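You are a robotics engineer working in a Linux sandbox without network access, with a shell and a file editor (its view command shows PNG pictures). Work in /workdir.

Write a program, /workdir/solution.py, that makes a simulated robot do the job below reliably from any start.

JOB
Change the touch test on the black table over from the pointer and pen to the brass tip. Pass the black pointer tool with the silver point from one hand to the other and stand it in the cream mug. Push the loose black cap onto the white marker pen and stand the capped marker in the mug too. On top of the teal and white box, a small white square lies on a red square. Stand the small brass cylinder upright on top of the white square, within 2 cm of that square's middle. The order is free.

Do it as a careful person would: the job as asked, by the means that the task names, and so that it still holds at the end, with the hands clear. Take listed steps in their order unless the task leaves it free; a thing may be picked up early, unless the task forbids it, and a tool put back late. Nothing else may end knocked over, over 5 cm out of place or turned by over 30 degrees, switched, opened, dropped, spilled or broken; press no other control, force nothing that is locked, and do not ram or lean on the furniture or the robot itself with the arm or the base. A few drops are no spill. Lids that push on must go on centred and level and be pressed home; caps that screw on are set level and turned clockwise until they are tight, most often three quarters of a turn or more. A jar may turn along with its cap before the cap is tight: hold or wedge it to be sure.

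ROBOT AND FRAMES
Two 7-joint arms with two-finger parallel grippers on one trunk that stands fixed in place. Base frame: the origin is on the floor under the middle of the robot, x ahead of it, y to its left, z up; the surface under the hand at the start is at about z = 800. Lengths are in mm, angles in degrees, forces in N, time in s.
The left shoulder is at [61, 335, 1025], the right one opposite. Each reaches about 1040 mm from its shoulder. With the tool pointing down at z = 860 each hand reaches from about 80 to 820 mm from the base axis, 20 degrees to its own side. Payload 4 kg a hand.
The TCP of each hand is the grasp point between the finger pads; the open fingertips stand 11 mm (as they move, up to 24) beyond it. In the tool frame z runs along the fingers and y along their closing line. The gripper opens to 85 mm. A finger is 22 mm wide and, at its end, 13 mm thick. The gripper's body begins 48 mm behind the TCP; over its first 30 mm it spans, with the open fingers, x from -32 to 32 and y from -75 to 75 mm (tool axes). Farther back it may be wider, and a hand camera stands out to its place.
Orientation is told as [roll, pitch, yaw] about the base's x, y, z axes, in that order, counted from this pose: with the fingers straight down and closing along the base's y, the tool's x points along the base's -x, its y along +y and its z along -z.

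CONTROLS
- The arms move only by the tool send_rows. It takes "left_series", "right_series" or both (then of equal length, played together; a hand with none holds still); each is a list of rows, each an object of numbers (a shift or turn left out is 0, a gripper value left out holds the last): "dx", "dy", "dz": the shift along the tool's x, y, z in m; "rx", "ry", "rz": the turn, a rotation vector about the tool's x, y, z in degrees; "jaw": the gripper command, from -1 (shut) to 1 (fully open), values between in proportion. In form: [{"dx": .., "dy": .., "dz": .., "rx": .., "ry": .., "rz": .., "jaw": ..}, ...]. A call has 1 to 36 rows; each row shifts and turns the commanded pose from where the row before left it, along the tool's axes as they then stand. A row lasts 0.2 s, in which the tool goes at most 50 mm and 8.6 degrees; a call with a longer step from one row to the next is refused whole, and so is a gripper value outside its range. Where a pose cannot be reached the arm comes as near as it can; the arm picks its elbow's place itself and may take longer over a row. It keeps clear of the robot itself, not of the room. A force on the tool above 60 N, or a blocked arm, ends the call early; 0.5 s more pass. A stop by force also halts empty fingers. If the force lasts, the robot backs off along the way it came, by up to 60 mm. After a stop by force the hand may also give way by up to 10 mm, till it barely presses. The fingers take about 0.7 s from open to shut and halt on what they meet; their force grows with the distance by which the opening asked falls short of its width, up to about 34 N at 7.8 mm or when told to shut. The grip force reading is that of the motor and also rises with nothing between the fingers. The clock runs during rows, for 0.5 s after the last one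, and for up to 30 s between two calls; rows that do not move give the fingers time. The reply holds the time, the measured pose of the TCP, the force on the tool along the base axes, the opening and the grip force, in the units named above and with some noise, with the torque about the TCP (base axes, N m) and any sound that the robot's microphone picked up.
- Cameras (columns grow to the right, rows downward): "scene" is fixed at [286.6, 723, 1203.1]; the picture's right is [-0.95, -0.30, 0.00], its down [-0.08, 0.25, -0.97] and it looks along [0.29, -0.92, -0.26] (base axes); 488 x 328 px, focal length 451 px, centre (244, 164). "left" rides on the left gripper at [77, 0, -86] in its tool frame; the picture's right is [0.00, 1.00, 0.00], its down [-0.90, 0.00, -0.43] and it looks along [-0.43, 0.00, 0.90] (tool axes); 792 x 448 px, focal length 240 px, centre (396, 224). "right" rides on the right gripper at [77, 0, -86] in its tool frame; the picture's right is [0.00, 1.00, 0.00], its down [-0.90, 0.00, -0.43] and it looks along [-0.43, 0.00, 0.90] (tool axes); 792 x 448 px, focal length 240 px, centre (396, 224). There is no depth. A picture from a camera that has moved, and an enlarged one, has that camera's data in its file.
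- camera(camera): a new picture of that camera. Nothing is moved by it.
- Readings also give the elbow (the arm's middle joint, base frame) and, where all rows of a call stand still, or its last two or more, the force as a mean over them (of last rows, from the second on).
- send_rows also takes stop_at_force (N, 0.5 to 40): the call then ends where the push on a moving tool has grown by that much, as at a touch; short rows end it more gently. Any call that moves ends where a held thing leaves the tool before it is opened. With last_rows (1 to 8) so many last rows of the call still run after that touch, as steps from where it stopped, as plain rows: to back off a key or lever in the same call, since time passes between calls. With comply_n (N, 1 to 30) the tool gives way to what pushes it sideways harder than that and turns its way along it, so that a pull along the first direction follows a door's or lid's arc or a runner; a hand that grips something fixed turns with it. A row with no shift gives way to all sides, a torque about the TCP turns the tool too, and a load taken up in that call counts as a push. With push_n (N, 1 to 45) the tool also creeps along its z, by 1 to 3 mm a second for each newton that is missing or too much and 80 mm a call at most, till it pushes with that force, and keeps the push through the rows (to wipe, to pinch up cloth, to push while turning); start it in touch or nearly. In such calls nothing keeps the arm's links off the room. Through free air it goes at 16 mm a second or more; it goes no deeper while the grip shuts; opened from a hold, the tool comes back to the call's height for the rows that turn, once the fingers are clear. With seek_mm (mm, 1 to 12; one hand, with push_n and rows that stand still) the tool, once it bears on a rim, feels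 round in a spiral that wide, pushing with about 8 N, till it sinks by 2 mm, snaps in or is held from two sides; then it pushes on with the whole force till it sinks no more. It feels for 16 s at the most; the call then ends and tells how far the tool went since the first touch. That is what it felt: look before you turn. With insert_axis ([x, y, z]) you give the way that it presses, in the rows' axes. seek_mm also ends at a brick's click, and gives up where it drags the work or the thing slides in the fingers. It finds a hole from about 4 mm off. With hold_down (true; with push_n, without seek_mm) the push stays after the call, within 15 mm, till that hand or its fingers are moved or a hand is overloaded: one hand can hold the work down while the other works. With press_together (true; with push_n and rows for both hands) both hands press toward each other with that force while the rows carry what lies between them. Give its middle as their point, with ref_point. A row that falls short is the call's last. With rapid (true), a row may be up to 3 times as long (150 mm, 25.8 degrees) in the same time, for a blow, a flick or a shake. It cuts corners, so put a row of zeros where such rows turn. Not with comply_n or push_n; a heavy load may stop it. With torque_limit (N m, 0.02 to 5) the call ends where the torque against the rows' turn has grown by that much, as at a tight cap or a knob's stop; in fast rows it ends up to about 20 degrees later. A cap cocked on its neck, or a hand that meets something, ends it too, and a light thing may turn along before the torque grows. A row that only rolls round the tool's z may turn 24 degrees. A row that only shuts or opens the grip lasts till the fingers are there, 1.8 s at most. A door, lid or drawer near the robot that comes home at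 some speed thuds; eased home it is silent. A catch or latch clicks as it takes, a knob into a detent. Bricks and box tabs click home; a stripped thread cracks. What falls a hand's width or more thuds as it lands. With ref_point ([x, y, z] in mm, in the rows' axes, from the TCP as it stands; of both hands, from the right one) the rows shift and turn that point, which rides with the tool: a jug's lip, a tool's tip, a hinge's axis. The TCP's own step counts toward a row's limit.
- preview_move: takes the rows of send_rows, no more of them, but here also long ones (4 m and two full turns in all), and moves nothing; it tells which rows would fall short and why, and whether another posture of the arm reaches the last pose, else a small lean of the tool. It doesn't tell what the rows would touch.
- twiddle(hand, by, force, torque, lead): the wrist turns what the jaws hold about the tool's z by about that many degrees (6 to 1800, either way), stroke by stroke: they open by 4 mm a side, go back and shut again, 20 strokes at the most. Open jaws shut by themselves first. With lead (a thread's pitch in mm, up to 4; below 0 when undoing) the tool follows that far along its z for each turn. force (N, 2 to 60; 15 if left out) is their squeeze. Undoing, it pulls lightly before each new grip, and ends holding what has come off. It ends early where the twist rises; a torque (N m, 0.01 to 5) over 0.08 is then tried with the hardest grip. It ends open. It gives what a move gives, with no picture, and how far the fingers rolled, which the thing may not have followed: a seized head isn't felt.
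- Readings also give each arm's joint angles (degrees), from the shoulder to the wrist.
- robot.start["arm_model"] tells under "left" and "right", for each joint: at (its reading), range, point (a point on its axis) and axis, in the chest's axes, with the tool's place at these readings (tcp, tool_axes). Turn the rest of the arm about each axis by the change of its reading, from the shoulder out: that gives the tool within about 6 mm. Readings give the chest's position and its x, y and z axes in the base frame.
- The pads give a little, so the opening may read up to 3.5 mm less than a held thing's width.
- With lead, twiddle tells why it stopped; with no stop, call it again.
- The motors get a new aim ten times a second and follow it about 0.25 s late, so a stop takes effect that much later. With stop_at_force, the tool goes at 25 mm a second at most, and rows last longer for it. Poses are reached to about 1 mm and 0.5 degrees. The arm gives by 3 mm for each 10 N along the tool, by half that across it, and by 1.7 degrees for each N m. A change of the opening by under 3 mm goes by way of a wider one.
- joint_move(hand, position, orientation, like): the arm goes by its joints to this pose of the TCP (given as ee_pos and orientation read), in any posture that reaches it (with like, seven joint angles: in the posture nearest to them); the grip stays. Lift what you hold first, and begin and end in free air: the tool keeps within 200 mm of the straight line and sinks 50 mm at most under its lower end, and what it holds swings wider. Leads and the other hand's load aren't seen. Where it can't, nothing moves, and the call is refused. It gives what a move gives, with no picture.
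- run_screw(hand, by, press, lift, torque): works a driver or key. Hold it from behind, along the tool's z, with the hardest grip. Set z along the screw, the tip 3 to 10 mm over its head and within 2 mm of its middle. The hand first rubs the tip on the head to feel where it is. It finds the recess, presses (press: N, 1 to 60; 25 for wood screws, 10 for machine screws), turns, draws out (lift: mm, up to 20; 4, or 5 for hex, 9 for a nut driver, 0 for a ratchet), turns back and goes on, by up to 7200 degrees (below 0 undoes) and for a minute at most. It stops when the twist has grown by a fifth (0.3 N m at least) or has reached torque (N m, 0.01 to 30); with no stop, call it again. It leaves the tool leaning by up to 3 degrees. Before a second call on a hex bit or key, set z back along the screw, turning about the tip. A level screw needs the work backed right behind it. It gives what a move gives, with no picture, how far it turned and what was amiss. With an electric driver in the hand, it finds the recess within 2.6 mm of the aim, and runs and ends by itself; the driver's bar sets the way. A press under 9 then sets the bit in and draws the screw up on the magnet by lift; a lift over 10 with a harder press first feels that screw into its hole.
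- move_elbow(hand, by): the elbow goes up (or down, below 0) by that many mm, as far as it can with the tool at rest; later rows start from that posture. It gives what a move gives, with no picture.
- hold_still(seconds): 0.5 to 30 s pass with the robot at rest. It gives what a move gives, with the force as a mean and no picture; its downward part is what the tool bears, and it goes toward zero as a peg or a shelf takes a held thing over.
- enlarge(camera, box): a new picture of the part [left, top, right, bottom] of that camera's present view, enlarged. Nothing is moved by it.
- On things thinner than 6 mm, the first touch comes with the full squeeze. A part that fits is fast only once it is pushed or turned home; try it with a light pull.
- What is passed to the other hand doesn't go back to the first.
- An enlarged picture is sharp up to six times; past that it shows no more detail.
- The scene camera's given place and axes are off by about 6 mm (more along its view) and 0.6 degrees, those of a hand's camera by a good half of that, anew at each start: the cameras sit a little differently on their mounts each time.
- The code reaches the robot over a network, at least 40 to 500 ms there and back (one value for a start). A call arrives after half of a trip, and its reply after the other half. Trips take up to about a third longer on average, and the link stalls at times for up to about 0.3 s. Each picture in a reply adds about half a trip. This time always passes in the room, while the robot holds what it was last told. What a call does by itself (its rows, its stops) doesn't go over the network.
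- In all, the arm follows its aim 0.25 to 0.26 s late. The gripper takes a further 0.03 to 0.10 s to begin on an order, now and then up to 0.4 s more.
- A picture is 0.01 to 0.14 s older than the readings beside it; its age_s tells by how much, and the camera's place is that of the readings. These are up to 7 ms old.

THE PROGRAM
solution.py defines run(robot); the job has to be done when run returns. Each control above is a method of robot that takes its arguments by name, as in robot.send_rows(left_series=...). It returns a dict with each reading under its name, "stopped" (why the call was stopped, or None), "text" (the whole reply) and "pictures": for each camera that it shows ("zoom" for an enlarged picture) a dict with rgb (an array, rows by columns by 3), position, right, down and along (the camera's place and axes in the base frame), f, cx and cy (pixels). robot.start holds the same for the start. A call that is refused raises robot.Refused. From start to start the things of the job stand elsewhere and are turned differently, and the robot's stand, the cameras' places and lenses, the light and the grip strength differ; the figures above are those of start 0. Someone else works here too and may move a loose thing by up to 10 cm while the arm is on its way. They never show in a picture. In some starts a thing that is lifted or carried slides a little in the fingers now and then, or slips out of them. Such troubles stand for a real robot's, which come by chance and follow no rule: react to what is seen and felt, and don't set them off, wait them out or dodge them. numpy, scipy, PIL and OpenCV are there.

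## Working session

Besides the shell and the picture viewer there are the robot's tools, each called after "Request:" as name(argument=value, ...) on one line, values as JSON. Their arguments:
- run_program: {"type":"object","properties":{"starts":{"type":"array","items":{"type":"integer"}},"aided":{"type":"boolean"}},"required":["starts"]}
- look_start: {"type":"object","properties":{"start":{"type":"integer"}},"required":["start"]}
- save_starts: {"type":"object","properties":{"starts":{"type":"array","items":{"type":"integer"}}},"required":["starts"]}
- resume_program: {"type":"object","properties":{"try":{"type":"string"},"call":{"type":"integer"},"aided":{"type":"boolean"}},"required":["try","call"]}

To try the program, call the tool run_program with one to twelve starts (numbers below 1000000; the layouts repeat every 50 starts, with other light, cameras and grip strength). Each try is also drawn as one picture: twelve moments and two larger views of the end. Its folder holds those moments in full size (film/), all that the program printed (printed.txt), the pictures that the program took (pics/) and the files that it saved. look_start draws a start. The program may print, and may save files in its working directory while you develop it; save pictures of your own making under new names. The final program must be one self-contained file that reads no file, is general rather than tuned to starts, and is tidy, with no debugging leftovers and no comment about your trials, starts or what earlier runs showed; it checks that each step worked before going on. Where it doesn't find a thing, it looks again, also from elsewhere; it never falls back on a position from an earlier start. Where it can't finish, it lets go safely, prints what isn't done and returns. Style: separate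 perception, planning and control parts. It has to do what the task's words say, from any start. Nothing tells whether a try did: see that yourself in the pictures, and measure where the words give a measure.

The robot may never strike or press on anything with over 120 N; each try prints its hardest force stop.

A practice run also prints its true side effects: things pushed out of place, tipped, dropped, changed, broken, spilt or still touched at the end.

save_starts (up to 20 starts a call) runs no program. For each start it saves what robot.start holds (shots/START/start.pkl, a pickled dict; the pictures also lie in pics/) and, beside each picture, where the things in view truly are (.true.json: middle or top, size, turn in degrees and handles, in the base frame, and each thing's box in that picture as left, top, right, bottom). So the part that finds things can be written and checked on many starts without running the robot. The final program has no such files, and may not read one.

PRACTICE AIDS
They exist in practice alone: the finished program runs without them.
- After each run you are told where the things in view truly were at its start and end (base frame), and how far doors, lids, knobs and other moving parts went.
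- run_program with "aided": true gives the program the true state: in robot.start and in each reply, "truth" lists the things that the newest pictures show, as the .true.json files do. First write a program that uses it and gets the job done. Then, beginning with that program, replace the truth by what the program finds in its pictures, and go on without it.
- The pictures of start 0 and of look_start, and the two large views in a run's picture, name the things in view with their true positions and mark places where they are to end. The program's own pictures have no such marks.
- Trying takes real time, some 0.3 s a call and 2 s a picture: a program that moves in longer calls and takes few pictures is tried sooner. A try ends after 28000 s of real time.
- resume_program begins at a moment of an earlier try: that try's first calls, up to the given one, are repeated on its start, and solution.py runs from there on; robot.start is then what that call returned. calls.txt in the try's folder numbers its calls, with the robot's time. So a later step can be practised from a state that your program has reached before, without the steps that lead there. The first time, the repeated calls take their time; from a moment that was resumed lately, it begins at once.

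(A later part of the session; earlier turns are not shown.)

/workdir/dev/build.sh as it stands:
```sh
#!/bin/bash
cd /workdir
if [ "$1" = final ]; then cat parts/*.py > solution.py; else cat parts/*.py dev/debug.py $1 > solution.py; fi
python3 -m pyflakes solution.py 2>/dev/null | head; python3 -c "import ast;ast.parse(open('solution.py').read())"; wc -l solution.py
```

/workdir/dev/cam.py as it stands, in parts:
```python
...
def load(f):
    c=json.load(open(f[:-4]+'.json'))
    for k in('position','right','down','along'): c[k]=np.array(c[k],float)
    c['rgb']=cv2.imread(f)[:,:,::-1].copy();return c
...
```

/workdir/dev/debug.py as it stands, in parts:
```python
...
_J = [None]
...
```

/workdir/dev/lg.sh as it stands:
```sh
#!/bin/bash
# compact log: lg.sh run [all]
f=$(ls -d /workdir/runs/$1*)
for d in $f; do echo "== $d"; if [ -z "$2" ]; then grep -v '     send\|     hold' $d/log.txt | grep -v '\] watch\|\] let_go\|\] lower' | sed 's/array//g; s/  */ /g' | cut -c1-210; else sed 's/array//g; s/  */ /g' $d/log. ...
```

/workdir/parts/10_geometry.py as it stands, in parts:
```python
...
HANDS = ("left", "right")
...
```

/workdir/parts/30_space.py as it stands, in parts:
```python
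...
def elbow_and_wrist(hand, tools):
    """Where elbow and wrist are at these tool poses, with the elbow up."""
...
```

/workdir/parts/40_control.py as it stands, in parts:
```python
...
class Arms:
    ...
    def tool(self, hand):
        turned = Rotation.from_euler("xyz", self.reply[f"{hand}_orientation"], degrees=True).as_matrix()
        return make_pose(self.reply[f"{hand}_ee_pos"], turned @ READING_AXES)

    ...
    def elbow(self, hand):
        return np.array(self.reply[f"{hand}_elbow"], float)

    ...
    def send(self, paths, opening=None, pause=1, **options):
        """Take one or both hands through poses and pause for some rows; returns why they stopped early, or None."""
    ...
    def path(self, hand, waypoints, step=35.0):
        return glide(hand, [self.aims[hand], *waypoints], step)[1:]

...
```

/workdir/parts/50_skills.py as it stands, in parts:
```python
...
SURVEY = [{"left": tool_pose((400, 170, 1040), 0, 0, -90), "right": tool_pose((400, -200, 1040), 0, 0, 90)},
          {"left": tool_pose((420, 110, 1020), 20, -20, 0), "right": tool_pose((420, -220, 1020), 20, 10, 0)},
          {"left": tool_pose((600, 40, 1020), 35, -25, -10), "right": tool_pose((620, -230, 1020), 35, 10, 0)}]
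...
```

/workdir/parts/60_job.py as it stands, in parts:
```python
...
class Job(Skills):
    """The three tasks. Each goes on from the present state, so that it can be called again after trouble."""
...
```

Request:
run_program(starts=[2,7,14,15,17,18])

```text
start 2: the program ran to its end; ended at 332 s after 183 calls; force stops 0; side effects: none; picture: runs/021_start2/film.png
truly, at the start (base frame, mm): black pointer tool middle [850.0, -12.0, 811.0], turned 68.0 degrees; mug middle [722.0, -83.0, 847.0], turned -174.0 degrees; white marker pen middle [572.0, -136.0, 808.0], turned -2.0 degrees; brass test cylinder middle [497.0, 126.0, 820.0], turned 133.0 degrees; white square middle [640.0, 190.0, 894.0], turned 0.0 degrees; red test square middle [640.0, 190.0, 886.0], turned 0.0 degrees; teal and white box middle [653.0, 217.0, 840.0], turned -1.0 degrees; black marker cap middle [449.0, -180.0, 821.0], turned 0.0 degrees; lamp head middle [648.0, 285.0, 1375.0], turned to 0.0 degrees (shut -25.0, open 25.0); camera lead middle [828.0, 189.0, 1028.0]; lower lamp arm middle [598.0, 513.0, 1084.0], turned to 0.0 degrees (shut -20.0, open 20.0); lamp swivel foot middle [658.0, 428.0, 890.0], turned to 0.0 degrees (shut -60.0, open 60.0); upper lamp arm middle [593.0, 519.0, 1245.0], turned to 0.0 degrees (shut -25.0, open 25.0)
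truly, at the end (base frame, mm): black pointer tool middle [755.0, -77.0, 865.0], turned 161.0 degrees; mug middle [722.0, -83.0, 847.0], turned -174.0 degrees; white marker pen middle [718.0, -73.0, 872.0], turned 47.0 degrees; brass test cylinder middle [642.0, 188.0, 917.0], turned 131.0 degrees; white square middle [640.0, 190.0, 894.0], turned 0.0 degrees; red test square middle [640.0, 190.0, 886.0], turned 0.0 degrees; teal and white box middle [653.0, 217.0, 840.0], turned -1.0 degrees; lamp swivel foot middle [658.0, 428.0, 890.0], turned to 0.0 degrees (shut -60.0, open 60.0); lower lamp arm middle [598.0, 513.0, 1084.0], turned to 0.0 degrees (shut -20.0, open 20.0); black marker cap middle [710.0, -68.0, 928.0], turned 19.0 degrees; camera lead middle [828.0, 189.0, 1028.0]; upper lamp arm middle [593.0, 519.0, 1245.0], turned to 0.0 degrees (shut -25.0, open 25.0)
truly, parts that move: lamp head turns from -25 (shut) to 25 (open) degrees: 0 at the start, 0 to 0 on the way, 0 at the end; lower lamp arm turns from -20 (shut) to 20 (open) degrees: 0 at the start, 0 to 0 on the way, 0 at the end; lamp swivel foot turns from -60 (shut) to 60 (open) degrees: 0 at the start, 0 to 0 on the way, 0 at the end; upper lamp arm turns from -25 (shut) to 25 (open) degrees: 0 at the start, 0 to 0 on the way, 0 at the end
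Trouble: the fingers did not close properly on the pointer
Done.
placed 3 calls 183 cpu 103

start 7: the program ran to its end; ended at 319 s after 200 calls; force stops 0; side effects: none; picture: runs/021_start7/film.png
truly, at the start (base frame, mm): black pointer tool middle [741.0, -47.0, 811.0], turned 8.0 degrees; mug middle [661.0, -174.0, 847.0], turned -1.0 degrees; white marker pen middle [572.0, -136.0, 808.0], turned -2.0 degrees; brass test cylinder middle [449.0, 126.0, 820.0], turned -136.0 degrees; white square middle [640.0, 190.0, 894.0], turned 0.0 degrees; red test square middle [640.0, 190.0, 886.0], turned 0.0 degrees; lamp head middle [648.0, 285.0, 1375.0], turned to 0.0 degrees (shut -25.0, open 25.0); teal and white box middle [653.0, 217.0, 840.0], turned -1.0 degrees; black marker cap middle [449.0, -180.0, 821.0], turned 0.0 degrees; lower lamp arm middle [598.0, 513.0, 1084.0], turned to 0.0 degrees (shut -20.0, open 20.0); camera lead middle [828.0, 189.0, 1028.0]; lamp swivel foot middle [658.0, 428.0, 890.0], turned to 0.0 degrees (shut -60.0, open 60.0)
truly, at the end (base frame, mm): black pointer tool middle [650.0, -155.0, 860.0], turned -12.0 degrees; mug middle [664.0, -166.0, 847.0], turned 0.0 degrees; white marker pen middle [671.0, -165.0, 872.0], turned 69.0 degrees; brass test cylinder middle [640.0, 190.0, 917.0], turned -136.0 degrees; white square middle [640.0, 190.0, 894.0], turned 0.0 degrees; red test square middle [640.0, 190.0, 886.0], turned 0.0 degrees; teal and white box middle [653.0, 217.0, 840.0], turned -1.0 degrees; lamp swivel foot middle [658.0, 428.0, 890.0], turned to 0.0 degrees (shut -60.0, open 60.0); black marker cap middle [673.0, -157.0, 928.0], turned 17.0 degrees; lower lamp arm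 middle [598.0, 513.0, 1084.0], turned to 0.0 degrees (shut -20.0, open 20.0); camera lead middle [828.0, 189.0, 1028.0]
truly, parts that move: lamp head turns from -25 (shut) to 25 (open) degrees: 0 at the start, 0 to 0 on the way, 0 at the end; lower lamp arm turns from -20 (shut) to 20 (open) degrees: 0 at the start, 0 to 0 on the way, 0 at the end; lamp swivel foot turns from -60 (shut) to 60 (open) degrees: 0 at the start, 0 to 0 on the way, 0 at the end; upper lamp arm turns from -25 (shut) to 25 (open) degrees: 0 at the start, 0 to 0 on the way, 0 at the end
Done.
placed 3 calls 200 cpu 111

start 14: the program ran to its end; ended at 375 s after 284 calls; force stops 0; side effects: none; picture: runs/021_start14/film.png
truly, at the start (base frame, mm): black pointer tool middle [802.0, 1.0, 811.0], turned -84.0 degrees; mug middle [569.0, -252.0, 847.0], turned -10.0 degrees; white marker pen middle [572.0, -86.0, 808.0], turned -2.0 degrees; brass test cylinder middle [497.0, 192.0, 820.0], turned 180.0 degrees; white square middle [640.0, 240.0, 894.0], turned 0.0 degrees; black marker cap middle [449.0, -130.0, 821.0], turned 0.0 degrees; lamp head middle [648.0, 335.0, 1375.0], turned to 0.0 degrees (shut -25.0, open 25.0); red test square middle [640.0, 240.0, 886.0], turned 0.0 degrees; teal and white box middle [653.0, 267.0, 840.0], turned -1.0 degrees; lower lamp arm middle [598.0, 563.0, 1084.0], turned to 0.0 degrees (shut -20.0, open 20.0); upper lamp arm middle [593.0, 569.0, 1245.0], turned to 0.0 degrees (shut -25.0, open 25.0); camera lead middle [828.0, 239.0, 1028.0]
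truly, at the end (base frame, mm): black pointer tool middle [556.0, -264.0, 865.0], turned 109.0 degrees; mug middle [569.0, -252.0, 847.0], turned -10.0 degrees; white marker pen middle [538.0, -249.0, 872.0], turned 28.0 degrees; brass test cylinder middle [642.0, 239.0, 917.0], turned -152.0 degrees; black marker cap middle [536.0, -248.0, 929.0], turned -9.0 degrees; red test square middle [640.0, 240.0, 886.0], turned 0.0 degrees; teal and white box middle [653.0, 267.0, 840.0], turned -1.0 degrees; lamp swivel foot middle [658.0, 478.0, 890.0], turned to 0.0 degrees (shut -60.0, open 60.0); lower lamp arm middle [598.0, 563.0, 1084.0], turned to 0.0 degrees (shut -20.0, open 20.0); camera lead middle [828.0, 239.0, 1028.0]; upper lamp arm middle [593.0, 569.0, 1245.0], turned to 0.0 degrees (shut -25.0, open 25.0)
truly, parts that move: lamp head turns from -25 (shut) to 25 (open) degrees: 0 at the start, 0 to 0 on the way, 0 at the end; lower lamp arm turns from -20 (shut) to 20 (open) degrees: 0 at the start, 0 to 0 on the way, 0 at the end; upper lamp arm turns from -25 (shut) to 25 (open) degrees: 0 at the start, 0 to 0 on the way, 0 at the end; lamp swivel foot turns from -60 (shut) to 60 (open) degrees: 0 at the start, 0 to 0 on the way, 0 at the end
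Trouble: no way was found to get there
Trouble: no way was found to get there
Trouble: no way was found to get there
Done.
placed 3 calls 284 cpu 130

start 15: the program ran to its end; ended at 577 s after 805 calls; force stops 0; side effects: none; picture: runs/021_start15/film.png
truly, at the start (base frame, mm): black pointer tool middle [474.0, -90.0, 811.0], turned 57.0 degrees; mug middle [641.0, -336.0, 847.0], turned 70.0 degrees; white marker pen middle [572.0, -136.0, 808.0], turned -2.0 degrees; brass test cylinder middle [676.0, -162.0, 820.0], turned -157.0 degrees; white square middle [640.0, 190.0, 894.0], turned 0.0 degrees; lamp head middle [648.0, 285.0, 1375.0], turned to 0.0 degrees (shut -25.0, open 25.0); red test square middle [640.0, 190.0, 886.0], turned 0.0 degrees; black marker cap middle [449.0, -180.0, 821.0], turned 0.0 degrees; teal and white box middle [653.0, 217.0, 840.0], turned -1.0 degrees; camera lead middle [828.0, 189.0, 1028.0]
truly, at the end (base frame, mm): black pointer tool middle [627.0, -340.0, 865.0], turned -58.0 degrees; mug middle [641.0, -336.0, 847.0], turned 70.0 degrees; white marker pen middle [645.0, -369.0, 871.0], turned 105.0 degrees; brass test cylinder middle [439.0, 120.0, 820.0], turned -67.0 degrees; white square middle [640.0, 190.0, 894.0], turned 0.0 degrees; black marker cap middle [645.0, -370.0, 928.0], turned 88.0 degrees; red test square middle [640.0, 190.0, 886.0], turned 0.0 degrees; teal and white box middle [653.0, 217.0, 840.0], turned -1.0 degrees; camera lead middle [828.0, 189.0, 1028.0]
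truly, parts that move: lamp head turns from -25 (shut) to 25 (open) degrees: 0 at the start, 0 to 0 on the way, 0 at the end; lamp swivel foot turns from -60 (shut) to 60 (open) degrees: 0 at the start, 0 to 0 on the way, 0 at the end; lower lamp arm turns from -20 (shut) to 20 (open) degrees: 0 at the start, 0 to 0 on the way, 0 at the end; upper lamp arm turns from -25 (shut) to 25 (open) degrees: 0 at the start, 0 to 0 on the way, 0 at the end
Trouble: no way was found to get there
Trouble: no way was found to get there
Trouble: no way was found to get there
Trouble: no way was found to get there
Trouble: no way was found to get there
Trouble: no way was found to get there
Trouble: no way was found to get there
Trouble: no way was found to get there
Trouble: no way was found to get there
Trouble: no way was found to get there
Trouble: no way was found to get there
Trouble: no way was found to get there
Trouble: no way was found to get there
Trouble: no way was found to get there
Trouble: no way was found to get there
Not done: the brass cylinder is not standing on the white square
placed 2 calls 805 cpu 237

start 17: the program ran to its end; ended at 400 s after 235 calls; force stops 0; side effects: none; picture: runs/021_start17/film.png
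truly, at the start (base frame, mm): black pointer tool middle [775.0, 33.0, 811.0], turned 175.0 degrees; mug middle [705.0, -129.0, 847.0], turned -92.0 degrees; white marker pen middle [572.0, -86.0, 808.0], turned -2.0 degrees; brass test cylinder middle [614.0, -91.0, 820.0], turned -25.0 degrees; white square middle [640.0, 240.0, 894.0], turned 0.0 degrees; red test square middle [640.0, 240.0, 886.0], turned 0.0 degrees; teal and white box middle [653.0, 267.0, 840.0], turned -1.0 degrees; lamp head middle [648.0, 335.0, 1375.0], turned to 0.0 degrees (shut -25.0, open 25.0); black marker cap middle [449.0, -130.0, 821.0], turned 0.0 degrees; lower lamp arm middle [598.0, 563.0, 1084.0], turned to 0.0 degrees (shut -20.0, open 20.0); camera lead middle [828.0, 239.0, 1028.0]; lamp swivel foot middle [658.0, 478.0, 890.0], turned to 0.0 degrees (shut -60.0, open 60.0)
truly, at the end (base frame, mm): black pointer tool middle [694.0, -103.0, 865.0], turned -22.0 degrees; mug middle [705.0, -129.0, 847.0], turned -92.0 degrees; white marker pen middle [720.0, -111.0, 871.0], turned 52.0 degrees; brass test cylinder middle [641.0, 242.0, 917.0], turned 151.0 degrees; white square middle [640.0, 240.0, 894.0], turned 0.0 degrees; red test square middle [640.0, 240.0, 886.0], turned 0.0 degrees; teal and white box middle [653.0, 267.0, 840.0], turned -1.0 degrees; lamp swivel foot middle [658.0, 478.0, 890.0], turned to 0.0 degrees (shut -60.0, open 60.0); black marker cap middle [719.0, -112.0, 928.0], turned 17.0 degrees; lower lamp arm middle [598.0, 563.0, 1084.0], turned to 0.0 degrees (shut -20.0, open 20.0); camera lead middle [828.0, 239.0, 1028.0]
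truly, parts that move: lamp head turns from -25 (shut) to 25 (open) degrees: 0 at the start, 0 to 0 on the way, 0 at the end; lower lamp arm turns from -20 (shut) to 20 (open) degrees: 0 at the start, 0 to 0 on the way, 0 at the end; lamp swivel foot turns from -60 (shut) to 60 (open) degrees: 0 at the start, 0 to 0 on the way, 0 at the end; upper lamp arm turns from -25 (shut) to 25 (open) degrees: 0 at the start, 0 to 0 on the way, 0 at the end
Trouble: the white square is no longer where it was
Trouble: the right hand did not get through: stopped in row 11 (right hand): the held thing left the tool; the commanded pose is now the measured one
Done.
placed 3 calls 235 cpu 125

start 18: the program ran to its end; ended at 390 s after 209 calls; force stops 0; side effects: none; picture: runs/021_start18/film.png
truly, at the start (base frame, mm): black pointer tool middle [753.0, -99.0, 811.0], turned -129.0 degrees; mug middle [641.0, -76.0, 847.0], turned 95.0 degrees; white marker pen middle [572.0, -86.0, 808.0], turned -2.0 degrees; brass test cylinder middle [466.0, 132.0, 820.0], turned 68.0 degrees; white square middle [640.0, 240.0, 894.0], turned 0.0 degrees; black marker cap middle [449.0, -130.0, 821.0], turned 0.0 degrees; lamp head middle [648.0, 335.0, 1375.0], turned to 0.0 degrees (shut -25.0, open 25.0); red test square middle [640.0, 240.0, 886.0], turned 0.0 degrees
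truly, at the end (base frame, mm): black pointer tool middle [636.0, -88.0, 864.0], turned 9.0 degrees; mug middle [645.0, -80.0, 847.0], turned 97.0 degrees; white marker pen middle [648.0, -120.0, 872.0], turned 44.0 degrees; brass test cylinder middle [638.0, 241.0, 917.0], turned 59.0 degrees; white square middle [640.0, 240.0, 894.0], turned 0.0 degrees; red test square middle [640.0, 240.0, 886.0], turned 0.0 degrees; teal and white box middle [653.0, 267.0, 840.0], turned -1.0 degrees; black marker cap middle [647.0, -130.0, 928.0], turned 8.0 degrees; lamp swivel foot middle [658.0, 478.0, 890.0], turned to 0.0 degrees (shut -60.0, open 60.0); lower lamp arm middle [598.0, 563.0, 1084.0], turned to 0.0 degrees (shut -20.0, open 20.0); camera lead middle [828.0, 239.0, 1028.0]; upper lamp arm middle [593.0, 569.0, 1245.0], turned to 0.0 degrees (shut -25.0, open 25.0)
truly, parts that move: lamp head turns from -25 (shut) to 25 (open) degrees: 0 at the start, 0 to 0 on the way, 0 at the end; lamp swivel foot turns from -60 (shut) to 60 (open) degrees: 0 at the start, 0 to 0 on the way, 0 at the end; lower lamp arm turns from -20 (shut) to 20 (open) degrees: 0 at the start, 0 to 0 on the way, 0 at the end; upper lamp arm turns from -25 (shut) to 25 (open) degrees: 0 at the start, 0 to 0 on the way, 0 at the end
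Done.
placed 3 calls 209 cpu 117
```

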